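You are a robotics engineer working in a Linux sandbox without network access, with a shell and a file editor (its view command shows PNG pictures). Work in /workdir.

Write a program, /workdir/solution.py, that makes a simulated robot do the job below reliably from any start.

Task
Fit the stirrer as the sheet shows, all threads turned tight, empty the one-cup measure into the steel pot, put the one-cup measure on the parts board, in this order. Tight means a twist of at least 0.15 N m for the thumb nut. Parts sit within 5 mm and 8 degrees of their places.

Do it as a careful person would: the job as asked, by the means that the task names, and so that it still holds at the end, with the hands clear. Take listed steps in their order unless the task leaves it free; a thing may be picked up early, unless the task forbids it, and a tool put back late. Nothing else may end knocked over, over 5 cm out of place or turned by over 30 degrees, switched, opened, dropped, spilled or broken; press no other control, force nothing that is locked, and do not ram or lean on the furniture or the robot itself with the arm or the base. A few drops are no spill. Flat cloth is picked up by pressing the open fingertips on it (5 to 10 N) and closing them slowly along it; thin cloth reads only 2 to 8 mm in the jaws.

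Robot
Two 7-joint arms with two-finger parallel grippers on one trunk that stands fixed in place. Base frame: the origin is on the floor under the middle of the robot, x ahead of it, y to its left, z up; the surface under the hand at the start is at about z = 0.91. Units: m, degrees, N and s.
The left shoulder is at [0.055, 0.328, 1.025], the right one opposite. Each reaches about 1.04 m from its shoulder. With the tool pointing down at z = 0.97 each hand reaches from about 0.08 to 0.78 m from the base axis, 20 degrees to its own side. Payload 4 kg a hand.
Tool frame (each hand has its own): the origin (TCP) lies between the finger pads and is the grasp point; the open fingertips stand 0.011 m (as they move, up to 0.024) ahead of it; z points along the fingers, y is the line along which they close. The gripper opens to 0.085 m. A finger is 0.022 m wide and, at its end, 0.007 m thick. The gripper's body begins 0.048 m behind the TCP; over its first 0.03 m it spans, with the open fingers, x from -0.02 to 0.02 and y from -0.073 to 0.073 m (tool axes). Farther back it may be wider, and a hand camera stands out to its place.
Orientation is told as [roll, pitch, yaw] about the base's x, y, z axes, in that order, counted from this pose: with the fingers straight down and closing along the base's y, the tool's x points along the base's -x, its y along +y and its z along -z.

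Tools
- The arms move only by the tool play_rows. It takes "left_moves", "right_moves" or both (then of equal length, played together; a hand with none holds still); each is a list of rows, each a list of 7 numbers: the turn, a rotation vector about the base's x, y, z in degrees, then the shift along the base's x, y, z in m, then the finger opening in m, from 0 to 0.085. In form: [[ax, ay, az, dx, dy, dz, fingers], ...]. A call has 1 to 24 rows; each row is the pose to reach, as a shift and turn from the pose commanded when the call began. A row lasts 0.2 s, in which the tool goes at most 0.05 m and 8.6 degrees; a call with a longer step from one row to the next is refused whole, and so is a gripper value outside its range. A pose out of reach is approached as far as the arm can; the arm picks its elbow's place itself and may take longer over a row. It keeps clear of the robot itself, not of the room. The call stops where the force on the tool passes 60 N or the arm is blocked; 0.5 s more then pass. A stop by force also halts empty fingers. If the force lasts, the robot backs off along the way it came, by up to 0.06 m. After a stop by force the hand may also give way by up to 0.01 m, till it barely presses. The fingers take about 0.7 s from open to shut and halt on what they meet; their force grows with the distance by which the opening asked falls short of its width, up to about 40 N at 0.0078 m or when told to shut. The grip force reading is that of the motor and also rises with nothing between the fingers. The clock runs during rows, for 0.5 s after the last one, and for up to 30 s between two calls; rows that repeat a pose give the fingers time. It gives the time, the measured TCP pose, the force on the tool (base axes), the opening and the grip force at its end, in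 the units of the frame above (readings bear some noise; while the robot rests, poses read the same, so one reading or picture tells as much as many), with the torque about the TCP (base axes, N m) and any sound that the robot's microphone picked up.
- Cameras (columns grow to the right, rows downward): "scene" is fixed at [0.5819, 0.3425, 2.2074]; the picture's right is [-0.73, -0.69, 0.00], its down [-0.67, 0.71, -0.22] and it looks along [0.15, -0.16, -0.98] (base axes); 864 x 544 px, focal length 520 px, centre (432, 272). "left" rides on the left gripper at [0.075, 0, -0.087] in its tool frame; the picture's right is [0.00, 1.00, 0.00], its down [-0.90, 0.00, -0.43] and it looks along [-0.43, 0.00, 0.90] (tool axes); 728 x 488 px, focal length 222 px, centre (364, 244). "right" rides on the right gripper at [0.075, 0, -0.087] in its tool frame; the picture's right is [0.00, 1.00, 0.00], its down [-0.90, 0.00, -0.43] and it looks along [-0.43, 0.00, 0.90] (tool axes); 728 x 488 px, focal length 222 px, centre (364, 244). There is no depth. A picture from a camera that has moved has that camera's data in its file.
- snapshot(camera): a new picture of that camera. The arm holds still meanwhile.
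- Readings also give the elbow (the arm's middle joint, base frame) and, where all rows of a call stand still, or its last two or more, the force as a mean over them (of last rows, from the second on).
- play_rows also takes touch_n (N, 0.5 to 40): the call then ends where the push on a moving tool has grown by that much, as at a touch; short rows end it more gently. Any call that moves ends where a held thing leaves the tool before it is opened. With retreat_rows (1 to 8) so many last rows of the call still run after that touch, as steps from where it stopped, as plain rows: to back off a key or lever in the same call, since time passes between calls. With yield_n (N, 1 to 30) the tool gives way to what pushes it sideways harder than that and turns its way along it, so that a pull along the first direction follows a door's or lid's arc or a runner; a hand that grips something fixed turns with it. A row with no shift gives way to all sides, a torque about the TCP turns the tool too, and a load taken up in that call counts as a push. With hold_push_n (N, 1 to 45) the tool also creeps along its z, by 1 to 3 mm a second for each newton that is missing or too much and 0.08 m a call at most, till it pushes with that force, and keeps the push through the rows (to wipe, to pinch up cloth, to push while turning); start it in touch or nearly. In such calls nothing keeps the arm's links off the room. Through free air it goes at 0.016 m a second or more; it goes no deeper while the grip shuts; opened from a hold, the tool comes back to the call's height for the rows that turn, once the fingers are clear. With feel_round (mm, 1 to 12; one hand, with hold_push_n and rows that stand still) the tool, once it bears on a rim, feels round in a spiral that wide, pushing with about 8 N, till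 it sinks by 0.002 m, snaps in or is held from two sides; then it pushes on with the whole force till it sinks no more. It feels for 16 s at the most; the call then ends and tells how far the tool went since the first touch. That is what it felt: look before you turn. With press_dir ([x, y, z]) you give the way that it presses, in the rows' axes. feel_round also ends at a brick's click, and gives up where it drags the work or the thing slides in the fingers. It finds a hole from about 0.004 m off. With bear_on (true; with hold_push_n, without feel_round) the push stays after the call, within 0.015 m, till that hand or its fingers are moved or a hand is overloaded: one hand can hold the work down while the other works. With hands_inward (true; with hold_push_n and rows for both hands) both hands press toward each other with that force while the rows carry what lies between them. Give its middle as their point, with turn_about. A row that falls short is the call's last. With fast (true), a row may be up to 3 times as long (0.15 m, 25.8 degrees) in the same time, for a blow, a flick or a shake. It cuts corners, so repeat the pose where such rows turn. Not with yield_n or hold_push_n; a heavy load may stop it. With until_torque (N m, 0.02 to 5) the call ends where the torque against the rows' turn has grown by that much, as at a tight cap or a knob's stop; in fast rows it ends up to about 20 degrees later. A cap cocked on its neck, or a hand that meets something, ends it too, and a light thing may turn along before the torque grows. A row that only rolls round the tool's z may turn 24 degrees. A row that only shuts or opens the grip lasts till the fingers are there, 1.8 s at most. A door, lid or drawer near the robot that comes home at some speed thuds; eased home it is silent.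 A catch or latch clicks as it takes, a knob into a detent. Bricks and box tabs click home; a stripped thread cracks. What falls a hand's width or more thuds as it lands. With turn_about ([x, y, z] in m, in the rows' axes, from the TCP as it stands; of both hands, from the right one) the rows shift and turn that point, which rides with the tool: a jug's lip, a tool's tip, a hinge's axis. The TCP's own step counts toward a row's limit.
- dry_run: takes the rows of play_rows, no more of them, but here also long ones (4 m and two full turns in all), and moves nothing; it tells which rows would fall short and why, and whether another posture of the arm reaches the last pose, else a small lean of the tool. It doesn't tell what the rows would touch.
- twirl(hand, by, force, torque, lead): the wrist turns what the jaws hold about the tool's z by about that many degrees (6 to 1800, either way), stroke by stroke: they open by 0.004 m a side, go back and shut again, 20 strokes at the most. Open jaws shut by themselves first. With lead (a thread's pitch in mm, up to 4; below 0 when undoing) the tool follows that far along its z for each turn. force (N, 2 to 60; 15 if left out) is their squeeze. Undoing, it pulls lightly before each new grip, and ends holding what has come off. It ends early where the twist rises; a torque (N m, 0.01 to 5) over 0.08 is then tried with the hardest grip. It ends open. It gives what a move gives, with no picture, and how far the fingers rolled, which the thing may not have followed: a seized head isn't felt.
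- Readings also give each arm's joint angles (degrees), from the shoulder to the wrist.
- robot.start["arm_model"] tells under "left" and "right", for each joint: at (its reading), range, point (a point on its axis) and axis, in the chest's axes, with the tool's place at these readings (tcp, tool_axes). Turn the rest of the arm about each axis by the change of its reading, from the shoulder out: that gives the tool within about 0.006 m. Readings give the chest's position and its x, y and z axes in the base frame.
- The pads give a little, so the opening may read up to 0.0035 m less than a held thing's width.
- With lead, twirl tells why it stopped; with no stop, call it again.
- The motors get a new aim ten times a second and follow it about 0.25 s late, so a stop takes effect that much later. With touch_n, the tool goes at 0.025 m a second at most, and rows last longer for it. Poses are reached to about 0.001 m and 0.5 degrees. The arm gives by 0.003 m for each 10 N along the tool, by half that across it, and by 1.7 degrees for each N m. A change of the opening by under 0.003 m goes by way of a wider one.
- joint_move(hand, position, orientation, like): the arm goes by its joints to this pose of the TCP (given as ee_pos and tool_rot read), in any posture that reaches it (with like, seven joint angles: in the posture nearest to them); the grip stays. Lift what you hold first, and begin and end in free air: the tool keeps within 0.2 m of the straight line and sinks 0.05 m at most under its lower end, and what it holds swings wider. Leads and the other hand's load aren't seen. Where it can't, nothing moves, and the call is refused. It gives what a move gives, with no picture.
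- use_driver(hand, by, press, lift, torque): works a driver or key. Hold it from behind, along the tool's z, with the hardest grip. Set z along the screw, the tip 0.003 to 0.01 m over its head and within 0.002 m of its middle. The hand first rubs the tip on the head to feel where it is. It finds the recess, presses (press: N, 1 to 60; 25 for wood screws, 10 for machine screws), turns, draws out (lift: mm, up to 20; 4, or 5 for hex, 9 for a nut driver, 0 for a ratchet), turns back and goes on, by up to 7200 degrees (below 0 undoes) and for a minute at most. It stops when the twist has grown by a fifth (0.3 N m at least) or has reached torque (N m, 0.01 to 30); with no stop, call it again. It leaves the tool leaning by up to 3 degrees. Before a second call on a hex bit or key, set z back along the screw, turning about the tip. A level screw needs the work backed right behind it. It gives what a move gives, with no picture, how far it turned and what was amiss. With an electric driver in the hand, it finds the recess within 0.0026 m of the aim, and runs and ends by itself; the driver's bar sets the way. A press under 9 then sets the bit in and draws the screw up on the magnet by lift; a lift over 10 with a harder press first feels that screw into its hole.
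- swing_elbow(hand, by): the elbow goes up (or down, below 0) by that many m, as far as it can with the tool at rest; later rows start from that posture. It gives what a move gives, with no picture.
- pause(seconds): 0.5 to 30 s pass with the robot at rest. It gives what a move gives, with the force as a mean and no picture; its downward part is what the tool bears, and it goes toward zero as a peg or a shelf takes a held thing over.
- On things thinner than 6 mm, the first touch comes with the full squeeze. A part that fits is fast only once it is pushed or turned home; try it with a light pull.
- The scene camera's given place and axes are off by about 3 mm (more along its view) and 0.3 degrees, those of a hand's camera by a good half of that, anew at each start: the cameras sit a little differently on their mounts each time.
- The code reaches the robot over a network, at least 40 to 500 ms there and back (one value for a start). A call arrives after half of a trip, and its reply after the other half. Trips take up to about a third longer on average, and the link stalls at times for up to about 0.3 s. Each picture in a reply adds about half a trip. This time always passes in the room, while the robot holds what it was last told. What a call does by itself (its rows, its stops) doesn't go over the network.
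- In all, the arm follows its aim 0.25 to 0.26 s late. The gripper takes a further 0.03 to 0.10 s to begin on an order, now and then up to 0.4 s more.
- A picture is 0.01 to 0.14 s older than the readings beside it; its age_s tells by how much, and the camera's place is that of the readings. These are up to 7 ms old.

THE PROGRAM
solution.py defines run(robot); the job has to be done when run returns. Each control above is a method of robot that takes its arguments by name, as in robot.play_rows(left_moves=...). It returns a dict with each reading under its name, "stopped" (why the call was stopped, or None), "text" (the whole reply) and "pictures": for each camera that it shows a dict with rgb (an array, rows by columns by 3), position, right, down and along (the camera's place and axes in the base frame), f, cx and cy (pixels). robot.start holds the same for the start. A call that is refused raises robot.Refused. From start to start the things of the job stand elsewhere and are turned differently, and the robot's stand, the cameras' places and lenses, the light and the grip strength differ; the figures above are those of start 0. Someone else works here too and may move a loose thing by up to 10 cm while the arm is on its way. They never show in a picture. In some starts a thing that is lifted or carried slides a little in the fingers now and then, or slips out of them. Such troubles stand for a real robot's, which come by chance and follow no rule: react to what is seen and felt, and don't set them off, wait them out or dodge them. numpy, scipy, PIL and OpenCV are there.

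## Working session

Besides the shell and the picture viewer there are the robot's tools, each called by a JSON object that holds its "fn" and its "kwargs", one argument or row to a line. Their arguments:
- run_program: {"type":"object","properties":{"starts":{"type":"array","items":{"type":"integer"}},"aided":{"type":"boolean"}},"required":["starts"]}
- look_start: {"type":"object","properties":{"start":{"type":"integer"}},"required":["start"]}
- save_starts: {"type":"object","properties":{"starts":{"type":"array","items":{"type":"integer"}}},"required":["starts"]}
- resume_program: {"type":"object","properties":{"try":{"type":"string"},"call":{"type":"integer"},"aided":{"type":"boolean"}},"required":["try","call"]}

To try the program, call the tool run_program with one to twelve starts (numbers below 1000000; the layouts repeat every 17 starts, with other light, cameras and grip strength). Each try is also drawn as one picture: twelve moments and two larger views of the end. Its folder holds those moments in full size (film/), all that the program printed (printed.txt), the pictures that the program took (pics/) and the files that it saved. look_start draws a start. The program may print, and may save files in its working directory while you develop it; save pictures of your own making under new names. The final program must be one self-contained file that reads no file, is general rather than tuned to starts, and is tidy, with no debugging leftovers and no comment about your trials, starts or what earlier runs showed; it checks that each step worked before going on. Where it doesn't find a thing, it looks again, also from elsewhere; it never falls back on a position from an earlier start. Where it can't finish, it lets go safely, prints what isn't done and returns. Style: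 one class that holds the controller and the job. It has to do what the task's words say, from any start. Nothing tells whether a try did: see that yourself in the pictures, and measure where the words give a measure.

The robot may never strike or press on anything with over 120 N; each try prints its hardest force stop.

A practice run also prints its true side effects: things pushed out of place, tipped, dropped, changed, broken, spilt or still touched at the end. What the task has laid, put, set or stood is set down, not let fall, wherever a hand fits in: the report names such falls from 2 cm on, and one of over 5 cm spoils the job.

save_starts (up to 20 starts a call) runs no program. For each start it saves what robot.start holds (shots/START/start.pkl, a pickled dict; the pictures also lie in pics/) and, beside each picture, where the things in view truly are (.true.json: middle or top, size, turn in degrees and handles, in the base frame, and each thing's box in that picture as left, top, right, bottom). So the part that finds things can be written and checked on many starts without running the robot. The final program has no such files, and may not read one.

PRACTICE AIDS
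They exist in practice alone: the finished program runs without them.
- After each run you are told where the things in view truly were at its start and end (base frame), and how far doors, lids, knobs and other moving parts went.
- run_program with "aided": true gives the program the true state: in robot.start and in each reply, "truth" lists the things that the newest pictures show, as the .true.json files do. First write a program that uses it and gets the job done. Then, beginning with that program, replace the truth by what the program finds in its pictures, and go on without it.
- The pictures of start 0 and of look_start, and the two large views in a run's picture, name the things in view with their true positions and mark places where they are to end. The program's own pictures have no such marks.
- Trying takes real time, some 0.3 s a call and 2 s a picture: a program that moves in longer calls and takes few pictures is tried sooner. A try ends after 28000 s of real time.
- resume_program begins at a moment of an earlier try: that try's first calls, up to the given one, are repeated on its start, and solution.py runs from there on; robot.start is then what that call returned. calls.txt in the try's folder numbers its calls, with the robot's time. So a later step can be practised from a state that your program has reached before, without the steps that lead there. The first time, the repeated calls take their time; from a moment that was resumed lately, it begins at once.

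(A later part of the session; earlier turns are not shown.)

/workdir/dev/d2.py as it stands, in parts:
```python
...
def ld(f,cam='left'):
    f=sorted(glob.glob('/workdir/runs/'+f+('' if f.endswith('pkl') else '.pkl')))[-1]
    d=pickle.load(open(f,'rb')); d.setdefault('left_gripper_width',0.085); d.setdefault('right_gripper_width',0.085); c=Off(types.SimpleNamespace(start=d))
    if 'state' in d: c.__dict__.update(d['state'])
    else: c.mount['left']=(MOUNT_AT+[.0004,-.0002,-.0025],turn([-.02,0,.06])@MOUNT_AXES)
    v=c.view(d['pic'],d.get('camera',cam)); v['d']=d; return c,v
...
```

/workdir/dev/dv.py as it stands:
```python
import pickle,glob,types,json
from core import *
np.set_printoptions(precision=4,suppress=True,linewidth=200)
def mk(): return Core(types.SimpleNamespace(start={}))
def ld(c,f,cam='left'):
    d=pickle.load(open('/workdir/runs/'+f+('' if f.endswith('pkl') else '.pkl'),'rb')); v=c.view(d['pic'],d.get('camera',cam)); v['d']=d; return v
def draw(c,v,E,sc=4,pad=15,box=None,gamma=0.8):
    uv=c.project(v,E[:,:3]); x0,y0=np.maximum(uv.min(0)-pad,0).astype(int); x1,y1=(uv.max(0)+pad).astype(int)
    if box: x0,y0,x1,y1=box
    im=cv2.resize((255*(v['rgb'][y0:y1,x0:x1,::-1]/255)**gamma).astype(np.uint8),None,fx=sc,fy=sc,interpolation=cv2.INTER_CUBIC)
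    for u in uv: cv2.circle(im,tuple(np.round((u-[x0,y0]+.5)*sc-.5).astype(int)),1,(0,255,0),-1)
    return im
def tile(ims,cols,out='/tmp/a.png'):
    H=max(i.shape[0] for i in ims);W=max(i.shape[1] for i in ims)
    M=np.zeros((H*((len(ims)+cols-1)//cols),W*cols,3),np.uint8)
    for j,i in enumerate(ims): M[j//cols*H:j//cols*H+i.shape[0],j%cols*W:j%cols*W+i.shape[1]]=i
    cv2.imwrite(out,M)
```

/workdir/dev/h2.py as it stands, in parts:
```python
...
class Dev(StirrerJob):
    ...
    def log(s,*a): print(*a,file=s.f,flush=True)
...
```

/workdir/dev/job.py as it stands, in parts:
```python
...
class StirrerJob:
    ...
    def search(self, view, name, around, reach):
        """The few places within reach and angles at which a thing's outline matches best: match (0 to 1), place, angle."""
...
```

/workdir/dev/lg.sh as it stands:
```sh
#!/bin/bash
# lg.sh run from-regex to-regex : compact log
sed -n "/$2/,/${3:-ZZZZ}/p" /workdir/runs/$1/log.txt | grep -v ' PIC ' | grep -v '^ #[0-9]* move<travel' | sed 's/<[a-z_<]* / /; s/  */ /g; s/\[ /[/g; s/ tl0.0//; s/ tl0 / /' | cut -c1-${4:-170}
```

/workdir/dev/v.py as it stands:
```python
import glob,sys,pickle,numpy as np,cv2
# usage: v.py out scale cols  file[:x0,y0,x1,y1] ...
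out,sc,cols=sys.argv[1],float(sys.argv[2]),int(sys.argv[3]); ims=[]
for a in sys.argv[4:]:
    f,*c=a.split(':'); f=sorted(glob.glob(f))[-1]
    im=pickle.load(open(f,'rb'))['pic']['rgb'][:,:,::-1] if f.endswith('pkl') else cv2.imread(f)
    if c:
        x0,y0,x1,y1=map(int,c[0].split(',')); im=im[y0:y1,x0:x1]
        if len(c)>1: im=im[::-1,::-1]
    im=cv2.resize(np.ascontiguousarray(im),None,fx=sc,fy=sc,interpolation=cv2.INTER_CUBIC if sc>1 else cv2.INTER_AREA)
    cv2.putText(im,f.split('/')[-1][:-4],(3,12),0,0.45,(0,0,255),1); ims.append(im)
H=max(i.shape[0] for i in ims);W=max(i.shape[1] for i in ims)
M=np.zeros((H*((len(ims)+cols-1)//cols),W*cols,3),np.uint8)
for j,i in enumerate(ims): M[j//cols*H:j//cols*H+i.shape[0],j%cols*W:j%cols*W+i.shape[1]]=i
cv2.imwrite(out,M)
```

```bash
cd /workdir; dev/lg.sh 034_start118 '== fit_crank' ZZZ 200 | head -40; ls runs/034_start118 | head -50; echo; dev/lg.sh 034_start117 '== fit_paddle' '== fit_crank' 200 | head -80
```

```text
== fit_crank from call 52
 #53 move t115 [0.8206 0.2513 1.102 ] az-5.5 tl40.0 F [-0.3, 0.5, -0.5] T -0.01 w 0.0854
 > shaft [0.8217 0.2517 1.062 ] y0.0 sc0.72 sh0.83 TRUE [0.822 0.251] y-63 z0.933-1.081
 > hex [0.8217 0.2517 1.062 ] y-59.7 sc0.00 sh0.00 TRUE [0.822 0.251] y-63 z0.933-1.081
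 > crank [0.5061 -0.1168 0.926 ] y-82.0 sc0.84 sh0.97 TRUE [0.5062 -0.1175] y-82 z0.918-0.962
 > crank [0.506 -0.1171 0.926 ] y-81.5 sc0.92 sh0.84 TRUE [0.5062 -0.1175] y-82 z0.918-0.962
 #59 move t124 [0.4989 -0.1184 1.0016] az8.8 tl52.0 F [-0.9, 0.3, -0.3] T 0.01 w 0.0451
 #60 lower t127 [0.4989 -0.1173 0.9605] az8.8 tl52.0 F [0.1, 0.4, 0.1] T 0.0 w 0.0451
 > crank [0.506 -0.1171 0.926 ] y-84.5 sc0.61 sh0.69 TRUE [0.5062 -0.1175] y-82 z0.918-0.962
 #62 move t128 [0.5006 -0.1184 0.9613] az8.3 tl51.9 F [-0.3, -0.2, -0.4] T -0.01 w 0.0451
 #63 fingers t129 [0.5005 -0.1184 0.9613] az8.3 tl51.9 F [-1.6, -0.1, -0.5] T 0.01 w 0.0224
 #64 move t131 [0.5007 -0.1194 0.9919] az8.3 tl51.9 F [0.2, 0.7, 1.1] T -0.01 w 0.0
!! fit_crank RuntimeError('the crank left the fingers')
 truth:
 #65 fingers t132 [0.5007 -0.1194 0.9919] az8.3 tl52.0 F [-0.1, -0.6, -0.4] T 0.0 w 0.0361
 #66 move t134 [0.5001 -0.119 1.032 ] az8.3 tl51.9 F [-0.1, 0.0, -0.2] T -0.01 w 0.0361
== fit_crank from call 66
 #67 move t138 [0.8204 0.252 1.1 ] az-5.4 tl40.1 F [0.3, -0.1, -0.1] T -0.02 w 0.0852
 > shaft [0.8219 0.2517 1.062 ] y0.0 sc0.74 sh0.88 TRUE [0.822 0.251] y-63 z0.933-1.081
 > hex [0.8219 0.2517 1.062 ] y-62.4 sc0.00 sh0.00 TRUE [0.822 0.251] y-63 z0.933-1.081
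 > crank [0.5392 -0.1137 0.926 ] y-72.5 sc0.33 sh0.52 TRUE [0.5326 -0.1157] y-91 tl87 z0.915-0.946
 > crank [0.5398 -0.1063 0.926 ] y-59.5 sc0.43 sh0.55 TRUE [0.5326 -0.1157] y-91 tl87 z0.915-0.946
 > crank [0.5396 -0.1208 0.926 ] y-70.0 sc0.32 sh0.48 TRUE [0.5326 -0.1157] y-91 tl87 z0.915-0.946
!! fit_crank RuntimeError('the crank is not to be seen')
 truth:
 #75 fingers t149 [0.4523 -0.1826 1.2191] az-17.3 tl29.8 F [0.1, 0.0, 0.0] T -0.01 w 0.0852
 #76 move t151 [0.4534 -0.1813 1.2587] az-17.3 tl29.8 F [0.2, 0.1, 0.2] T 0.02 w 0.0852
== fit_crank from call 76
 #77 move t155 [0.8208 0.2536 1.1023] az-5.9 tl40.4 F [-0.1, -0.6, 0.5] T 0.0 w 0.0852
 > shaft [0.8217 0.2516 1.062 ] y0.0 sc0.82 sh0.81 TRUE [0.822 0.251] y-63 z0.933-1.081
 > hex [0.8217 0.2516 1.062 ] y-62.3 sc0.00 sh0.00 TRUE [0.822 0.251] y-63 z0.933-1.081
 > crank [0.5398 -0.1139 0.926 ] y-70.6 sc0.34 sh0.50 TRUE [0.5326 -0.1157] y-91 tl87 z0.915-0.946
 > crank [0.5398 -0.1065 0.926 ] y-60.4 sc0.43 sh0.52 TRUE [0.5326 -0.1157] y-91 tl87 z0.915-0.946
 > crank [0.5394 -0.1198 0.926 ] y-60.0 sc0.32 sh0.55 TRUE [0.5326 -0.1157] y-91 tl87 z0.915-0.946
!! fit_crank RuntimeError('the crank is not to be seen')
 truth:
 #85 fingers t166 [0.4528 -0.1816 1.2216] az-17.5 tl29.9 F [0.9, 0.4, 0.1] T -0.02 w 0.0852
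 #86 move t168 [0.4538 -0.1814 1.2608] az-17.5 tl29.8 F [-0.1, 0.2, 0.0] T -0.01 w 0.0852
== fit_crank from call 86
 #87 move t173 [0.8198 0.2523 1.1013] az-5.7 tl39.9 F [0.1, -0.7, 0.5] T 0.01 w 0.0852
calls.txt
film
film.png
log.txt
p004.pkl
p005.pkl
p007.pkl
p009.pkl
p011.pkl
p013.pkl
p015.pkl
p018.pkl
p024.pkl
p032.pkl
p034.pkl
p036.pkl
p039.pkl
p045.pkl
p054.pkl
p056.pkl
p058.pkl
p061.pkl
p068.pkl
p070.pkl
p072.pkl
p074.pkl
p078.pkl
p080.pkl
p082.pkl
p084.pkl
p088.pkl
p090.pkl
p092.pkl
p094.pkl
pics
printed.txt
solution.py
state_fit_bridge_30.pkl
state_fit_crank_52.pkl
state_fit_crank_66.pkl
state_fit_crank_76.pkl
state_fit_crank_86.pkl
state_fit_paddle_11.pkl
state_prepare_0.pkl

== fit_paddle from call 11
 > paddle [0.561 -0.0322 0.918 ] y46.9 sc0.80 sh0.75 TRUE [0.562 -0.033] y-43 z0.918-1.066
 > paddle [0.5608 -0.0335 0.918 ] y46.8 sc0.93 sh1.00 TRUE [0.562 -0.033] y-43 z0.918-1.066
 #16 move t43 [0.5616 -0.0346 1.0599] az6.3 tl42.1 F [-0.5, 0.4, 0.7] T 0.03 w 0.0504
 #17 lower t46 [0.5591 -0.0357 1.0208] az6.3 tl42.1 F [-0.3, -0.1, -0.5] T -0.01 w 0.0504
 > paddle [0.561 -0.0333 0.918 ] y46.8 sc0.85 sh0.98 TRUE [0.562 -0.033] y-43 z0.918-1.066
 #19 move t47 [0.5617 -0.0317 1.0186] az6.3 tl42.0 F [-0.1, 0.1, 0.0] T -0.01 w 0.0504
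 #20 fingers t49 [0.5618 -0.0319 1.0201] az6.4 tl42.1 F [-0.1, 0.1, 2.8] T 0.06 w 0.0126
 #21 move t51 [0.5621 -0.0328 1.0485] az6.3 tl42.0 F [0.0, 0.0, -1.7] T 0.01 w 0.0126
 > held paddle [0.8182 0.1527 1.0945] y34.6 tl0.4 sc0.00 sh0.61 TRUE [0.819 0.153] y-55 z1.084-1.232
 > pot [0.8191 0.1505 1.046 ] y0.0 sc0.00 sh0.82 TRUE [0.8196 0.1509] y-64 z0.928-1.072
 #25 move t59 [0.8199 0.1504 1.1903] az-20.2 tl42.2 F [0.4, -0.7, -1.3] T 0.01 w 0.0126
 #26 lower t65 [0.8198 0.1512 1.0716] az-20.2 tl42.2 F [-0.7, 0.6, -0.9] T -0.01 w 0.0126
 #27 lower t66 [0.8197 0.1501 1.0469] az-20.2 tl42.2 F [0.4, -0.3, -0.8] T -0.04 w 0.0126
 #28 lower t69 [0.8203 0.1504 1.0436] az-20.1 tl42.1 F [0.2, -0.8, 0.2] T 0.0 w 0.0126 stopped in row 7 TOUCH
!! fit_paddle RuntimeError("the paddle did not reach the pot's floor")
 truth:
 #29 move t70 [0.8198 0.1502 1.0834] az-20.2 tl42.2 F [0.5, 0.5, -1.9] T 0.02 w 0.0126
== fit_paddle from call 29
 > held paddle [0.8189 0.1508 1.0802] y27.2 tl0.2 sc0.00 sh0.79 TRUE [0.819 0.151] y-63 z1.080-1.229
 > pot [0.819 0.1502 1.046 ] y0.0 sc0.00 sh0.75 TRUE [0.8196 0.1509] y-64 z0.928-1.072
 #32 move t75 [0.8208 0.1503 1.2009] az-19.7 tl42.2 F [0.4, -0.2, -0.4] T -0.02 w 0.0126
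 #33 lower t80 [0.8206 0.1498 1.0837] az-19.7 tl42.2 F [1.1, -0.2, -1.2] T 0.03 w 0.0126
 #34 lower t82 [0.8201 0.1504 1.0587] az-19.6 tl42.2 F [0.0, -0.7, -0.3] T -0.01 w 0.0126
 #35 lower t87 [0.82 0.1494 1.0437] az-19.6 tl42.1 F [0.1, -0.3, 0.4] T -0.02 w 0.0126 stopped in row 18 TOUCH
 #36 fingers t88 [0.8199 0.1494 1.0436] az-19.6 tl42.1 F [1.1, 0.1, 0.0] T -0.02 w 0.0505
 #37 move t90 [0.8193 0.1504 1.114 ] az-19.6 tl42.2 F [0.5, 0.8, -0.5] T 0.0 w 0.0505
 truth:
== fit_bridge from call 37
 #38 move t92 [0.8187 0.1503 1.1024] az-13.2 tl40.1 F [-0.2, 0.3, 0.2] T 0.0 w 0.0852
 > shaft [0.8189 0.1497 1.062 ] y0.0 sc0.80 sh0.81 TRUE [0.819 0.15 ] y-62 z0.933-1.081
 > bridge [0.6365 -0.2278 0.944 ] y91.8 sc0.65 sh0.96 TRUE [0.638 -0.228] y-88 z0.924-0.944
 > bridge [0.6375 -0.2275 0.944 ] y91.8 sc0.68 sh0.94 TRUE [0.638 -0.228] y-88 z0.924-0.944
 #44 move t107 [0.6387 -0.2281 0.9943] az-88.3 tl50.3 F [-0.2, -0.5, -0.3] T -0.02 w 0.0604
 #45 lower t110 [0.6397 -0.228 0.9542] az-88.3 tl50.3 F [0.3, -0.3, 0.0] T 0.01 w 0.0604
 > bridge [0.6379 -0.2273 0.944 ] y91.8 sc0.60 sh0.97 TRUE [0.638 -0.228] y-88 z0.924-0.944
 #47 move t111 [0.6385 -0.2268 0.9532] az-88.3 tl50.1 F [-0.2, 0.4, -0.2] T 0.0 w 0.0604
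 #48 fingers t113 [0.6384 -0.227 0.9531] az-88.2 tl50.1 F [1.2, 0.3, 0.2] T 0.0 w 0.034
 #49 move t115 [0.6387 -0.2275 0.9829] az-88.3 tl50.1 F [-0.1, 0.6, 0.0] T -0.01 w 0.0
!! fit_bridge RuntimeError('the bridge left the fingers')
 truth:
 #50 fingers t116 [0.6387 -0.2274 0.9826] az-88.2 tl50.1 F [-1.3, 0.3, 0.3] T 0.02 w 0.036
 #51 move t118 [0.6382 -0.2277 1.0233] az-88.2 tl50.0 F [0.0, -0.9, 0.5] T -0.01 w 0.036
== fit_bridge from call 51
 #52 move t122 [0.8196 0.1485 1.1005] az-13.2 tl39.7 F [0.3, 0.1, -0.7] T 0.01 w 0.0852
 > shaft [0.8204 0.1515 1.062 ] y0.0 sc0.79 sh0.85 TRUE [0.821 0.151] y-62 z0.933-1.081
 > bridge [0.6384 -0.2298 0.944 ] y91.8 sc0.64 sh0.83 TRUE [0.64 -0.231] y-88 z0.924-0.944
 > bridge [0.6392 -0.2295 0.944 ] y91.8 sc0.65 sh0.97 TRUE [0.64 -0.231] y-88 z0.924-0.944
 #58 move t138 [0.6386 -0.2296 0.9932] az-88.1 tl50.0 F [-0.1, -0.4, 0.0] T 0.01 w 0.0602
 #59 lower t140 [0.6393 -0.2294 0.9533] az-88.2 tl50.0 F [0.2, -0.1, 0.2] T 0.01 w 0.0602
 > bridge [0.6396 -0.2296 0.944 ] y91.8 sc0.60 sh0.94 TRUE [0.64 -0.231] y-88 z0.924-0.944
 #61 move t142 [0.6397 -0.2304 0.9537] az-88.1 tl50.0 F [0.2, -0.5, 0.7] T 0.0 w 0.0602
 #62 fingers t143 [0.6397 -0.2304 0.9536] az-88.1 tl50.0 F [0.0, 0.0, 0.0] T -0.06 w 0.034
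 #63 move t145 [0.6407 -0.2305 0.9837] az-88.1 tl50.0 F [0.0, 0.5, -1.0] T -0.02 w 0.034
 > held bridge [0.8198 0.1524 1.1296] y-152.9 tl0.4 sc0.00 sh0.85 TRUE [0.82 0.152] y27 z1.110-1.131
 > pot [0.8191 0.1501 1.046 ] y0.0 sc0.00 sh0.63 TRUE [0.8196 0.1509] y-64 z0.928-1.072
 #67 move t154 [0.8208 0.1517 1.1046] az27.6 tl49.6 F [-0.2, 0.1, -1.5] T 0.02 w 0.034
 #68 settle t156 [0.8203 0.1507 1.1074] az27.6 tl49.6 F [0.4, 0.4, -1.2] T 0.0 w 0.034
 #69 settle t158 [0.82 0.1512 1.1077] az27.6 tl49.6 F [0.0, 0.1, -0.7] T 0.03 w 0.034
 #70 lower t163 [0.8201 0.1511 1.0837] az27.6 tl49.7 F [-1.3, -0.7, -0.9] T -0.02 w 0.034
 #71 lower t169 [0.8203 0.1509 1.066 ] az27.7 tl49.9 F [0.0, -0.3, 0.0] T 0.04 w 0.034 stopped in row 22 TOUCH
 #72 fingers t170 [0.8199 0.1518 1.066 ] az27.6 tl49.8 F [-0.4, -0.2, 0.0] T -0.01 w 0.0604
 #73 move t172 [0.8195 0.1522 1.1158] az27.6 tl49.8 F [-0.6, -0.4, 0.7] T 0.02 w 0.0604
 truth:
== fit_crank from call 73
```

```bash
cd /workdir; cat runs/034_start118/printed.txt | tail -20; ls runs/034_start118/pics | head -60 | tr '\n' ' '; cd dev; python3 - <<'E'
from d2 import *
ims=[]
for f in ['p061','p070']:
    c,v=ld('034_start118/'+f)
    cv2.imwrite('/tmp/%s.png'%f,v['rgb'][...,::-1].astype(np.uint8))
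    print(v['d'].get('truth'))
E
python3 v.py /tmp/a.png 2 1 /tmp/p061.png:120,60,620,400 /tmp/p070.png:150,60,650,400
```

```text
Trouble: the crank left the fingers.
Trouble: the crank is not to be seen.
Trouble: the crank is not to be seen.
Trouble: the crank is not to be seen.
Not done: put the crank on; start the thumb nut; run the nut down; tighten the nut; centre the stirrer; put the thermometer in; empty the measure into the pot; put the measure on the parts board.
000_left.json 000_left.png 000_right.json 000_right.png 000_scene.json 000_scene.png 006_left.json 006_left.png 007_right.json 007_right.png 009_left.json 009_left.png 011_left.json 011_left.png 014_left.json 014_left.png 017_left.json 017_left.png 019_left.json 019_left.png 023_left.json 023_left.png 031_left.json 031_left.png 041_left.json 041_left.png 044_left.json 044_left.png 047_left.json 047_left.png 051_left.json 051_left.png 058_left.json 058_left.png 070_left.json 070_left.png 073_left.json 073_left.png 075_left.json 075_left.png 079_left.json 079_left.png 087_left.json 087_left.png 090_left.json 090_left.png 092_left.json 092_left.png 094_left.json 094_left.png 099_left.json 099_left.png 102_left.json 102_left.png 104_left.json 104_left.png 106_left.json 106_left.png 111_left.json 111_left.png [{'name': 'stirring paddle', 'centre': [0.822, 0.251, 1.007], 'size': [0.174, 0.174, 0.148], 'yaw': -63.0, 'tilt': 0, 'foot_top_z': [0.933, 1.081]}, {'name': 'stirrer bridge', 'centre': [0.822, 0.251, 1.046], 'size': [0.236, 0.034, 0.02], 'yaw': 27.0, 'tilt': 0, 'foot_top_z': [1.036, 1.056]}, {'name': 'crank arm', 'centre': [0.503, -0.095, 0.94], 'size': [0.069, 0.025, 0.044], 'yaw': -82.0, 'tilt': 0, 'foot_top_z': [0.918, 0.962]}, {'name': 'milk thermometer', 'centre': [0.527, -0.248, 0.98], 'size':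 [0.038, 0.038, 0.124], 'yaw': -90.0, 'tilt': 2, 'foot_top_z': [0.917, 1.043]}, {'name': 'thumb nut', 'centre': [0.52, -0.177, 0.926], 'size': [0.026, 0.026, 0.016], 'yaw': -90.0, 'tilt': 0, 'foot_top_z': [0.918, 0.934]}, {'name': 'one-cup measure', 'centre': [0.555, 0.357, 0.936], 'size': [0.165, 0.078, 0.052], 'yaw': -129.0, 'tilt': 0, 'foot_top_z': [0.91, 0.962], 'handles': [[0.525, 0.319, 0.96]]}, {'name': 'steel pot', 'centre': [0.861, 0.166, 1.0], 'size': [0.397, 0.205, 0.144], 'yaw': -64.0, 'tilt': 0, 'foot_top_z': [0.928, 1.072]}, {'name': 'parts board', 'top': [0.554, -0.082, 0.918], 'size': [0.4, 0.21], 'yaw': -90.0}, {'name': 'parts board', 'centre': [0.554, -0.082, 0.939], 'size': [0.4, 0.21, 0.058], 'yaw': -90.0, 'tilt': 0, 'foot_top_z': [0.91, 0.968]}, {'name': 'glass measuring jug', 'centre': [0.807, -0.223, 0.968], 'size': [0.2, 0.152, 0.116], 'yaw': -78.0, 'tilt': 0, 'foot_top_z': [0.91, 1.026]}, {'name': 'glass milk bottle', 'centre': [0.899, -0.098, 1.036], 'size': [0.092, 0.091, 0.252], 'yaw': -90.0, 'tilt': 0, 'foot_top_z': [0.91, 1.162]}, {'name': 'short whisk', 'centre': [0.92, 0.028, 0.937], 'size': [0.249, 0.056, 0.053], 'yaw': 2.0, 'tilt': 0, 'foot_top_z': [0.91, 0.963], 'handles': [[0.86, 0.024, 0.925]]}, {'name': 'orange bottle cap', 'centre': [0.843, -0.627, 1.085], 'size': [0.041, 0.041, 0.018], 'yaw': 178.0, 'tilt': 0, 'foot_top_z': [1.076, 1.094]}, {'name': 'milk bottle cap', 'centre': [0.899, -0.098, 1.158], 'size': [0.037, 0.037, 0.016], 'yaw': -90.0, 'tilt': 0, 'foot_top_z': [1.15, 1.166]}]
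[{'name': 'stirring paddle', 'centre': [0.822, 0.251, 1.007], 'size': [0.174, 0.174, 0.148], 'yaw': -63.0, 'tilt': 0, 'foot_top_z': [0.933, 1.081]}, {'name': 'stirrer bridge', 'centre': [0.822, 0.251, 1.046], 'size': [0.236, 0.034, 0.02], 'yaw': 27.0, 'tilt': 0, 'foot_top_z': [1.036, 1.056]}, {'name': 'crank arm', 'centre': [0.533, -0.093, 0.93], 'size': [0.069, 0.025, 0.044], 'yaw': -91.0, 'tilt': 87, 'foot_top_z': [0.915, 0.946]}, {'name': 'milk thermometer', 'centre': [0.527, -0.248, 0.98], 'size': [0.038, 0.038, 0.124], 'yaw': -90.0, 'tilt': 2, 'foot_top_z': [0.917, 1.043]}, {'name': 'thumb nut', 'centre': [0.52, -0.177, 0.926], 'size': [0.026, 0.026, 0.016], 'yaw': -90.0, 'tilt': 0, 'foot_top_z': [0.918, 0.934]}, {'name': 'one-cup measure', 'centre': [0.555, 0.357, 0.936], 'size': [0.165, 0.078, 0.052], 'yaw': -129.0, 'tilt': 0, 'foot_top_z': [0.91, 0.962], 'handles': [[0.525, 0.319, 0.96]]}, {'name': 'steel pot', 'centre': [0.861, 0.166, 1.0], 'size': [0.397, 0.205, 0.144], 'yaw': -64.0, 'tilt': 0, 'foot_top_z': [0.928, 1.072]}, {'name': 'parts board', 'top': [0.554, -0.082, 0.918], 'size': [0.4, 0.21], 'yaw': -90.0}, {'name': 'parts board', 'centre': [0.554, -0.082, 0.939], 'size': [0.4, 0.21, 0.058], 'yaw': -90.0, 'tilt': 0, 'foot_top_z': [0.91, 0.968]}, {'name': 'orange bottle cap', 'centre': [0.843, -0.627, 1.085], 'size': [0.041, 0.041, 0.018], 'yaw': 178.0, 'tilt': 0, 'foot_top_z': [1.076, 1.094]}, {'name': 'milk bottle cap', 'centre': [0.899, -0.098, 1.158], 'size': [0.037, 0.037, 0.016], 'yaw': -90.0, 'tilt': 0, 'foot_top_z': [1.15, 1.166]}]
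```

View /tmp/a.png

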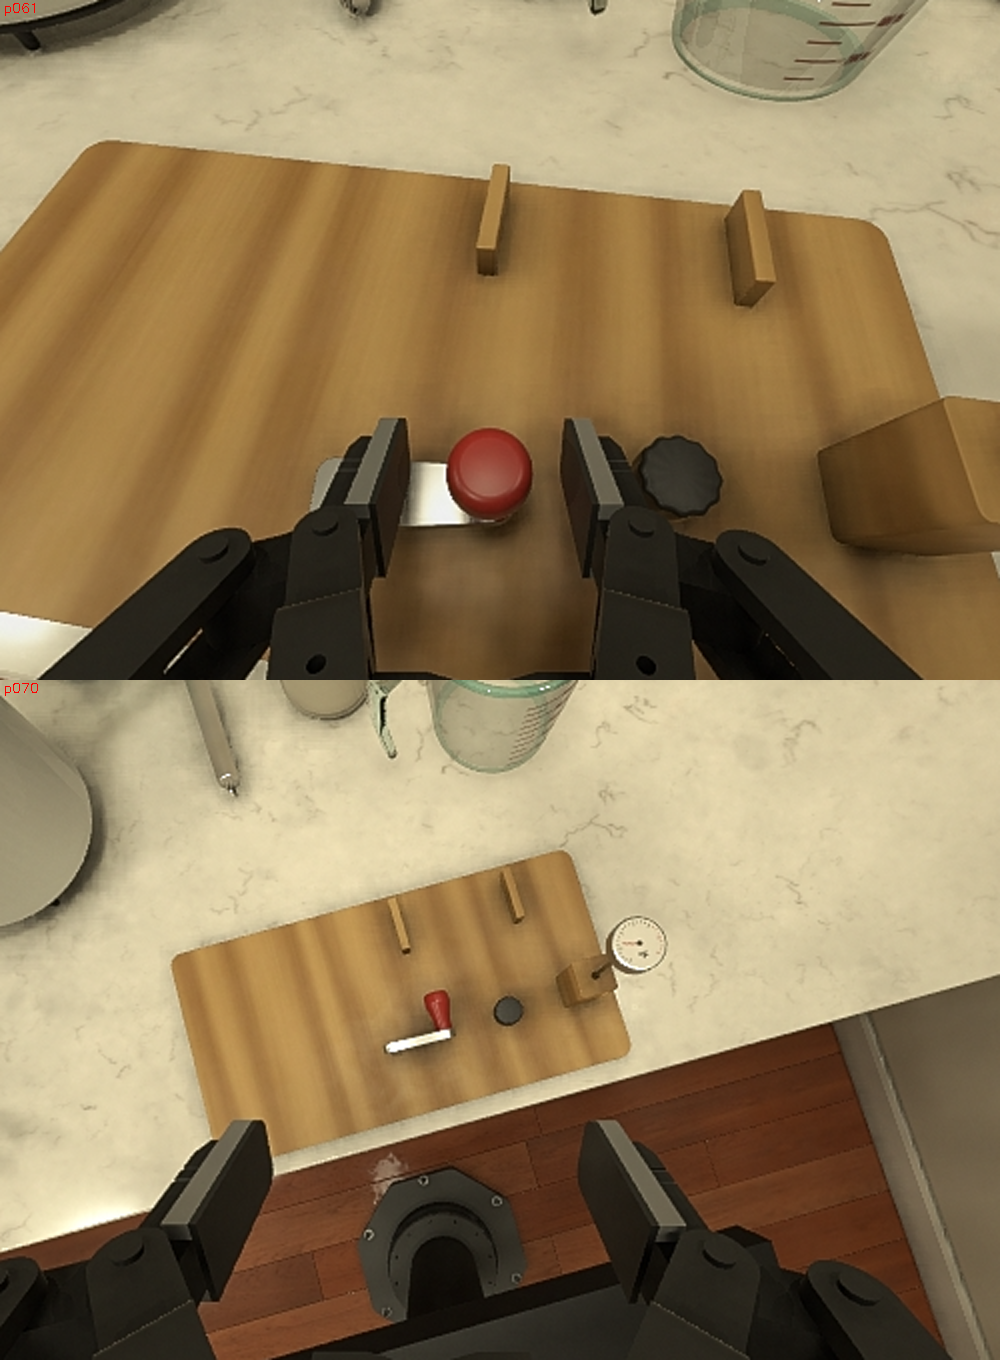

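```bash
cd /workdir; dev/lg.sh 032_start104 '== tighten_nut' '== fit_thermometer' 200 | head -50; grep -n 'PIC' runs/034_start0/log.txt | sed -n '25,34p'; python3 - <<'E'
import pickle
d=pickle.load(open('/workdir/shots/0/start.pkl','rb'))
for k,v in d['arm_model']['left'].items():
    print(k, v if k!='joints' else [ (j['range']) for j in v])
E
```

```text
== tighten_nut from call 103
 #104 move t246 [0.8131 0.1499 1.0924] az23.1 tl41.8 F [-0.1, 1.0, -0.4] T 0.04 w 0.036
 #105 tighten_nut t253 [0.8128 0.1508 1.1026] az23.0 tl41.4 F [-0.1, -0.2, 0.0] T 0.01 w 0.0356
 #106 tighten_nut t260 [0.8129 0.1496 1.1007] az22.8 tl42.1 F [-0.1, 0.0, 0.0] T -0.02 w 0.0358
 #107 tighten_nut t266 [0.8126 0.1511 1.1032] az23.4 tl42.1 F [0.8, 0.2, 0.0] T -0.05 w 0.0358
 #108 tighten_nut t273 [0.812 0.1495 1.1006] az22.9 tl42.1 F [-0.3, 1.7, -1.0] T -0.01 w 0.0366
 #109 tighten_nut t280 [0.8122 0.1495 1.1014] az23.2 tl41.9 F [-0.4, -0.2, 1.1] T 0.01 w 0.0366
 #110 tighten_nut t286 [0.8127 0.1497 1.1008] az22.8 tl42.0 F [-0.3, 0.6, -0.3] T 0.02 w 0.0366
 #111 tighten_nut t293 [0.813 0.1503 1.1015] az23.4 tl41.9 F [-0.6, -0.7, 0.6] T -0.01 w 0.0355
 #112 tighten_nut t299 [0.8125 0.1503 1.1016] az22.8 tl42.4 F [0.3, -0.6, -0.3] T 0.0 w 0.0355
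 #113 tighten_nut t306 [0.8126 0.1487 1.1001] az23.0 tl41.8 F [-0.2, -0.9, -0.1] T 0.05 w 0.0366
 #114 tighten_nut t313 [0.813 0.1511 1.1029] az22.8 tl42.0 F [-0.5, 0.5, 0.9] T 0.02 w 0.0362
 #115 tighten_nut t320 [0.8117 0.1483 1.1017] az23.1 tl42.2 F [-0.6, -0.9, -0.1] T -0.01 w 0.0362
 #116 tighten_nut t326 [0.8135 0.1497 1.1008] az23.0 tl41.9 F [0.0, -0.3, 1.1] T 0.03 w 0.0362
 #117 tighten_nut t333 [0.8126 0.1508 1.101 ] az23.3 tl41.6 F [0.2, 0.2, 0.1] T -0.02 w 0.0362
 #118 tighten_nut t339 [0.8124 0.1509 1.1019] az23.1 tl42.3 F [0.9, 0.6, -0.9] T 0.01 w 0.0362
 #119 tighten_nut t346 [0.8119 0.1491 1.1019] az22.9 tl42.2 F [0.4, -0.3, 0.6] T 0.01 w 0.0362
 #120 tighten_nut t352 [0.8128 0.1501 1.1014] az22.8 tl42.0 F [0.1, -0.1, 0.5] T 0.01 w 0.0362
 #121 tighten_nut t359 [0.8129 0.15 1.1004] az23.4 tl41.6 F [0.5, -0.4, -0.7] T -0.02 w 0.0365
 #122 tighten_nut t366 [0.8131 0.1504 1.1021] az22.9 tl42.4 F [0.2, -0.1, -0.5] T -0.08 w 0.0357
 #123 tighten_nut t372 [0.8116 0.1492 1.1014] az23.2 tl41.6 F [0.0, 0.5, 0.6] T 0.0 w 0.0365
 #124 tighten_nut t379 [0.8133 0.151 1.1019] az22.8 tl42.5 F [-0.3, -0.3, -0.1] T -0.01 w 0.0363
 #125 tighten_nut t385 [0.8119 0.1493 1.1005] az23.2 tl41.7 F [-1.0, 0.4, 0.3] T -0.01 w 0.0365
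 #126 tighten_nut t392 [0.8131 0.1489 1.1012] az23.2 tl42.2 F [0.5, 0.7, -0.2] T 0.0 w 0.0357
 #127 tighten_nut t398 [0.8128 0.151 1.1019] az23.0 tl41.6 F [-0.3, -0.3, -1.1] T -0.05 w 0.0365
 #128 tighten_nut t405 [0.8125 0.1493 1.1019] az23.0 tl42.0 F [-0.1, 0.2, 0.2] T -0.04 w 0.0356
 #129 tighten_nut t412 [0.8122 0.1497 1.1013] az23.0 tl42.4 F [-0.3, 0.1, 0.3] T -0.03 w 0.0364
 #130 tighten_nut t418 [0.8128 0.1497 1.1012] az23.1 tl41.7 F [0.3, 0.2, 0.3] T 0.01 w 0.0363
 #131 tighten_nut t425 [0.8125 0.15 1.1011] az22.9 tl41.9 F [0.0, 0.3, 0.0] T 0.02 w 0.0363
 #132 tighten_nut t432 [0.8125 0.1505 1.1023] az22.8 tl42.1 F [0.0, -0.4, -0.2] T -0.01 w 0.0358
 #133 tighten_nut t438 [0.8137 0.1489 1.101 ] az23.4 tl42.1 F [0.6, -0.2, 1.3] T 0.04 w 0.037
 #134 tighten_nut t445 [0.8114 0.1503 1.1018] az23.2 tl41.8 F [-0.7, -0.4, 0.5] T -0.01 w 0.0367
 #135 tighten_nut t449 [0.8119 0.1554 1.0986] az-25.3 tl43.2 F [0.2, -0.2, 0.0] T -0.03 w 0.0254 stopped in row 9 TORQUE
 #136 fingers t450 [0.812 0.1554 1.0984] az-25.2 tl43.2 F [0.0, -0.1, 1.2] T 0.04 w 0.0362
 #137 move t453 [0.8126 0.1491 1.1035] az23.4 tl42.2 F [-1.1, 0.3, -0.6] T -0.01 w 0.0362
 #138 fingers t454 [0.8128 0.1493 1.1035] az23.4 tl42.2 F [-0.8, 0.7, 0.1] T -0.03 w 0.0263
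 #139 tighten_nut t456 [0.8125 0.1494 1.1033] az23.3 tl42.8 F [-0.7, 0.5, 10.9] T 0.04 w 0.0263
 #140 tighten_nut t465 [0.8127 0.1537 1.1004] az-21.4 tl43.1 F [-0.6, 0.1, -0.8] T -0.03 w 0.0252 stopped in row 24 TORQUE
 #141 fingers t466 [0.8127 0.1537 1.1003] az-21.4 tl43.1 F [-0.1, -0.2, 0.7] T 0.0 w 0.0363
 #142 move t468 [0.8126 0.1539 1.1504] az-21.4 tl43.1 F [-0.4, 0.0, 0.2] T -0.02 w 0.0363
 truth: 
 pot TRUE [0.8196 0.1499] y-64 z0.928-1.072 
 paddle TRUE [0.818 0.151] y-85 z0.933-1.081 
 bridge TRUE [0.818 0.152] y26 z1.036-1.056 
 crank TRUE [0.814 0.1054] y-95 z1.063-1.107 
 nut TRUE [0.818 0.151] y-35 z1.071-1.087 
 thermometer TRUE [0.528 -0.332] y-91 tl2 z0.917-1.043 
 cup TRUE [0.5552 0.1696] y77 z0.910-0.962
== align_stirrer from call 142
 #143 move t470 [0.8185 0.1502 1.1557] az-13.1 tl40.1 F [-0.6, -0.2, -0.6] T 0.01 w 0.0853
418: #703 PIC left
427: #710 PIC left
436: #717 PIC left
445: #724 PIC left
458: #726 PIC left
462: #728 PIC left
465: #730 PIC left
469: #733 PIC left
475: #738 PIC left
479: #741 PIC right
at [-106.37, -14.53, -83.36, 89.83, -14.46, 91.75, -157.23]
range [[-175.0, 175.0], [-126.0, 126.0], [-175.0, 175.0], [2.0, 145.0], [-175.0, 175.0], [-117.0, 117.0], [-175.0, 175.0]]
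point [[0.06, 0.33, -0.1284], [0.0548, 0.3285, 0.0], [0.0636, 0.2761, 0.2037], [0.0809, 0.2197, 0.4057], [0.2755, 0.2946, 0.4108], [0.3732, 0.3354, 0.4142], [0.3735, 0.3353, 0.2467]]
axis [[0.0, 0.0, -1.0], [-0.9595, -0.2818, 0.0], [0.0707, -0.2407, 0.968], [-0.3819, 0.89, 0.2492], [0.9217, 0.3866, 0.0319], [-0.3868, 0.9222, -0.0004], [0.0014, 0.0001, -1.0]]
slides [False, False, False, False, False, False, False]
tcp [0.3737, 0.3353, 0.1047]
tool_axes [[-1.0, 0.0003, -0.0014], [0.0003, 1.0, 0.0001], [0.0014, 0.0001, -1.0]]
```

```bash
cd /workdir; python3 - <<'E'
import re
for s in (0,103,106,110,117):
    L=open(f'runs/034_start{s}/log.txt').read().split('\n')
    print('start',s); cur=[];g=0
    for i,l in enumerate(L):
        if 'press<twist_up_to' in l:
            if cur: print('  ',' '.join(cur))
            cur=[]; g+=1
            if g>3: break
        m=re.search(r'twist_nut<.* T (\S+) w (\S+)',l)
        if m:
            n=re.search(r'F(\d+).*\[(.*), (.*), (.*)\]',L[i+1])
            a=[float(x) for x in n.groups()]
            cur.append('%02d/%d/%d'%(float(m.group(1))*100,(a[1]-a[3]+180)%360-180,a[2]-a[3]))
E
```

```text
start 0
   14/53/-10 20/52/-11 20/50/-11 17/49/-11 17/48/-10 18/46/-10 14/45/-10 23/45/-11 22/43/-11 25/42/-11 28/40/-11 33/40/-11 26/39/-11 21/38/-12
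   39/37/-12 35/36/-12 32/35/-12 37/35/-12 28/34/-12 27/33/-12 25/34/-12 26/33/-12 25/33/-12 35/33/-12 31/32/-12 12/32/-12 23/31/-12 27/31/-13
   40/30/-13 38/29/-13 34/29/-13 27/28/-13 34/27/-14 31/27/-13 28/26/-14 28/26/-14 37/26/-13 34/25/-14 23/24/-14 27/24/-14 30/24/-14 23/23/-14
start 103
   17/67/-10 11/67/-10 06/67/-10 11/65/-10 18/63/-10 23/61/-10 20/59/-10 28/56/-11 23/55/-10 25/53/-10 27/52/-10 21/51/-11 27/50/-11 24/49/-11
   14/49/-11 05/49/-11 11/49/-11 07/49/-11 13/49/-11 09/49/-11 13/48/-11 26/49/-11 23/47/-11 25/47/-12 34/46/-12 25/46/-11 24/45/-12 24/44/-12
   13/44/-12 16/44/-12 22/44/-12 23/43/-12 19/43/-13 17/43/-12 20/43/-12 17/43/-12 13/43/-12 14/42/-12 12/42/-12 16/42/-13 07/42/-13 09/42/-13
start 106
   24/55/-10 23/54/-11 25/52/-11 25/50/-10 28/47/-10 28/46/-11 28/45/-10 17/45/-11 26/45/-11 31/43/-11 24/43/-11 28/42/-12 22/41/-12 26/41/-12
   22/40/-12 25/39/-12 28/40/-11 20/39/-12 23/39/-12 20/38/-12 32/38/-12 22/37/-13 30/38/-12 28/36/-13 32/36/-12 16/36/-13 31/35/-13 27/35/-13
   36/35/-13 27/34/-13 32/33/-13 38/32/-14 34/32/-13 39/31/-13 28/31/-14 31/30/-14 30/30/-14 33/29/-14 30/29/-14 27/27/-15 25/27/-15 27/27/-15
start 110
   12/53/-10 22/50/-10 17/48/-10 19/48/-11 11/47/-11 22/47/-11 21/45/-11 26/44/-10 27/42/-10 36/39/-11 31/38/-11 26/38/-11 26/38/-11 22/37/-11
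   16/37/-12 17/36/-12 22/37/-11 16/36/-11 12/36/-11 16/36/-11 19/35/-12 26/35/-12 28/34/-12 30/34/-11 30/33/-12 26/32/-12 24/31/-12 22/32/-12
   20/31/-12 13/31/-13 16/30/-13 15/30/-13 16/31/-12 14/31/-12 17/30/-12 15/30/-12 09/30/-13 16/30/-13 16/29/-13 23/30/-12 07/30/-12 21/29/-12
start 117
   10/60/-10 05/60/-10 02/60/-10 13/59/-10 11/57/-10 13/55/-10 20/53/-10 17/53/-10 10/52/-10 15/51/-10 09/51/-10 15/51/-11 12/50/-11 13/51/-10
   03/50/-11 12/51/-10 14/51/-10 16/50/-10 16/50/-10 14/49/-10 12/49/-11 10/49/-11 12/48/-11 08/48/-11 02/48/-11 06/49/-10 07/49/-10 08/49/-10
   03/49/-10 03/49/-10 12/48/-10 04/48/-11 08/48/-11 16/48/-11 19/47/-11 22/47/-11 20/46/-11 13/45/-11 24/44/-12 23/44/-11 17/44/-11 19/43/-12
```

```bash
cd /workdir; python3 - <<'E'
import pickle,glob
for r in sorted(glob.glob('runs/03[24]_*')):
    out=[]
    for f in sorted(glob.glob(r+'/p*.pkl')):
        d=pickle.load(open(f,'rb'))
        if d['state']['held']: out.append((d['state']['held'][0],d.get('left_finger_force'),d.get('left_gripper_width')))
    print(r,out[:7])
E
dev/lg.sh 034_start117 '== run_nut_down' '== tighten_nut' | tail -12;  dev/lg.sh 034_start117 '== tighten_nut' | grep -v '^ #.*twist_nut' | head -36
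```

```text
runs/032_start104 [('paddle', 24.8, 0.0123), ('bridge', 24.9, 0.034), ('crank', 24.5, 0.0237), ('nut', 25.1, 0.0255), ('thermometer', 24.8, 0.0381), ('thermometer', 24.6, 0.0381), ('thermometer', 25.2, 0.0381)]
runs/032_start109 [('paddle', 30.0, 0.0125), ('bridge', 29.9, 0.0345), ('crank', 29.5, 0.0226), ('nut', 30.1, 0.0251), ('thermometer', 29.9, 0.0375), ('thermometer', 29.6, 0.0375), ('thermometer', 29.2, 0.0375)]
runs/034_start0 [('paddle', 40.3, 0.0126), ('bridge', 40.3, 0.0341), ('crank', 39.7, 0.0225), ('nut', 39.3, 0.0256), ('thermometer', 39.3, 0.038), ('thermometer', 39.7, 0.038), ('thermometer', 39.8, 0.038)]
runs/034_start103 [('paddle', 32.8, 0.0124), ('bridge', 32.7, 0.0339), ('crank', 32.7, 0.0224), ('nut', 32.7, 0.0256)]
runs/034_start106 [('paddle', 39.8, 0.0125), ('bridge', 40.1, 0.0338), ('crank', 39.9, 0.0224), ('nut', 39.5, 0.0252)]
runs/034_start110 [('paddle', 24.4, 0.0124), ('bridge', 24.8, 0.034), ('crank', 24.5, 0.0235), ('nut', 24.9, 0.0255)]
runs/034_start117 [('paddle', 22.0, 0.0126), ('paddle', 22.1, 0.0126), ('bridge', 21.9, 0.034), ('crank', 21.3, 0.0233), ('nut', 21.5, 0.0251)]
runs/034_start118 [('paddle', 40.0, 0.0122), ('bridge', 39.5, 0.0339)]
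 #211 fingers t530 [0.8121 0.1518 1.1015] az23.1 tl42.3 F [0.7, -1.0, -0.4] T 0.03 w 0.0252
 #212 run_nut_down t536 [0.8125 0.152 1.1015] az23.4 tl41.8 F [-0.2, 0.0, -0.2] T 0.02 w 0.0363
 #213 fingers t537 [0.8126 0.1519 1.101 ] az23.4 tl41.7 F [-0.4, -0.8, 0.6] T 0.0 w 0.0256
 #214 run_nut_down t542 [0.8126 0.1515 1.1031] az23.2 tl42.4 F [0.6, -0.6, 0.5] T -0.03 w 0.0361
 #215 fingers t544 [0.8128 0.1515 1.1015] az23.1 tl42.2 F [0.6, -1.0, 0.5] T -0.03 w 0.0255
 #216 run_nut_down t549 [0.8121 0.1519 1.1022] az23.2 tl41.8 F [-0.8, 0.5, 0.9] T 0.01 w 0.0356
 #217 fingers t550 [0.8125 0.152 1.1004] az23.2 tl41.7 F [0.8, -1.0, 0.6] T -0.01 w 0.0251
 #218 run_nut_down t556 [0.8129 0.1511 1.1025] az22.9 tl42.1 F [0.0, -0.6, -0.1] T 0.02 w 0.0362
 #219 fingers t557 [0.813 0.1512 1.1025] az22.9 tl42.1 F [0.1, 0.2, -0.3] T 0.0 w 0.0255
 #220 run_nut_down t560 [0.813 0.1573 1.1001] az-23.2 tl43.2 F [0.4, 0.2, 0.1] T 0.02 w 0.0253 stopped in row 9 TORQUE
 truth:
== tighten_nut from call 220
== tighten_nut from call 220
 #221 fingers t561 [0.8138 0.1563 1.1 ] az-23.3 tl43.2 F [-0.2, -0.1, -0.2] T 0.02 w 0.0361
 #222 move t564 [0.8122 0.1517 1.1049] az23.2 tl41.9 F [-0.7, 0.5, 0.9] T 0.03 w 0.0361
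 #223 fingers t565 [0.8123 0.1515 1.105 ] az23.2 tl41.9 F [-0.1, -1.0, 0.6] T -0.01 w 0.0261
 #224 press t567 [0.8119 0.1516 1.1046] az23.1 tl43.0 F [-1.3, 0.1, 15.2] T -0.01 w 0.0261
 twist -3 T0.040 F14 z1.1037 w0.0257 az20.0 [-4.0, -74.0, -64.0]
 twist -3 T0.028 F13 z1.1031 w0.0257 az17.1 [-4.0, -74.0, -64.0]
 twist -3 T-0.015 F13 z1.1025 w0.0253 az13.9 [-4.0, -74.0, -64.0]
 twist -3 T0.055 F13 z1.1019 w0.0253 az11.1 [-5.0, -74.0, -64.0]
 twist -3 T0.080 F12 z1.1018 w0.0253 az8.2 [-7.0, -74.0, -64.0]
 twist -3 T0.060 F12 z1.1015 w0.0253 az5.4 [-9.0, -74.0, -64.0]
 twist -3 T0.068 F12 z1.1013 w0.0253 az2.2 [-11.0, -74.0, -64.0]
 twist -3 T0.068 F11 z1.1010 w0.0253 az-0.6 [-12.0, -75.0, -65.0]
 twist -3 T0.055 F11 z1.1002 w0.0257 az-3.8 [-13.0, -75.0, -65.0]
 twist -3 T0.060 F9 z1.0997 w0.0257 az-7.0 [-14.0, -75.0, -65.0]
 twist -3 T0.060 F9 z1.0992 w0.0259 az-10.0 [-14.0, -75.0, -65.0]
 twist -3 T0.077 F8 z1.0988 w0.0259 az-12.9 [-14.0, -76.0, -65.0]
 twist -3 T0.048 F9 z1.0984 w0.0259 az-15.7 [-15.0, -76.0, -65.0]
 twist -3 T0.070 F9 z1.0979 w0.0259 az-18.8 [-15.0, -76.0, -66.0]
 #309 press t666 [0.8117 0.156 1.098 ] az-18.9 tl42.2 F [0.9, 0.9, 2.6] T 0.05 w 0.0259
 #310 fingers t668 [0.8117 0.1549 1.0974] az-18.9 tl42.0 F [0.1, -0.2, 0.1] T 0.01 w 0.0361
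 #311 move t670 [0.8129 0.1533 1.1048] az8.0 tl41.7 F [0.5, 0.4, 0.3] T 0.01 w 0.0361
 #312 fingers t671 [0.8128 0.1533 1.1047] az8.0 tl41.7 F [0.6, -0.4, -0.5] T 0.0 w 0.0255
 #313 press t673 [0.8125 0.1534 1.1044] az7.9 tl43.0 F [-2.4, 0.8, 16.3] T -0.03 w 0.0255
 twist -3 T-0.055 F15 z1.1038 w0.0255 az5.1 [-15.0, -76.0, -65.0]
 twist -3 T0.050 F14 z1.1028 w0.0255 az2.0 [-15.0, -76.0, -66.0]
 twist -3 T0.065 F12 z1.1020 w0.0255 az-0.9 [-15.0, -76.0, -66.0]
 twist -3 T0.065 F12 z1.1015 w0.0255 az-3.8 [-16.0, -76.0, -66.0]
 twist -3 T0.075 F11 z1.1009 w0.0258 az-6.7 [-16.0, -76.0, -66.0]
 twist -3 T0.062 F10 z1.1002 w0.0258 az-9.9 [-17.0, -76.0, -66.0]
 twist -3 T0.057 F10 z1.0992 w0.0262 az-12.9 [-17.0, -77.0, -66.0]
 twist -3 T0.037 F10 z1.0988 w0.0262 az-16.0 [-17.0, -77.0, -66.0]
 twist -3 T0.072 F10 z1.0988 w0.0262 az-18.7 [-18.0, -77.0, -66.0]
 twist -3 T0.050 F10 z1.0984 w0.0262 az-21.7 [-18.0, -77.0, -66.0]
 twist -3 T0.025 F10 z1.0978 w0.0255 az-24.7 [-18.0, -77.0, -66.0]
 twist -3 T0.060 F9 z1.0973 w0.0255 az-27.9 [-18.0, -77.0, -67.0]
```

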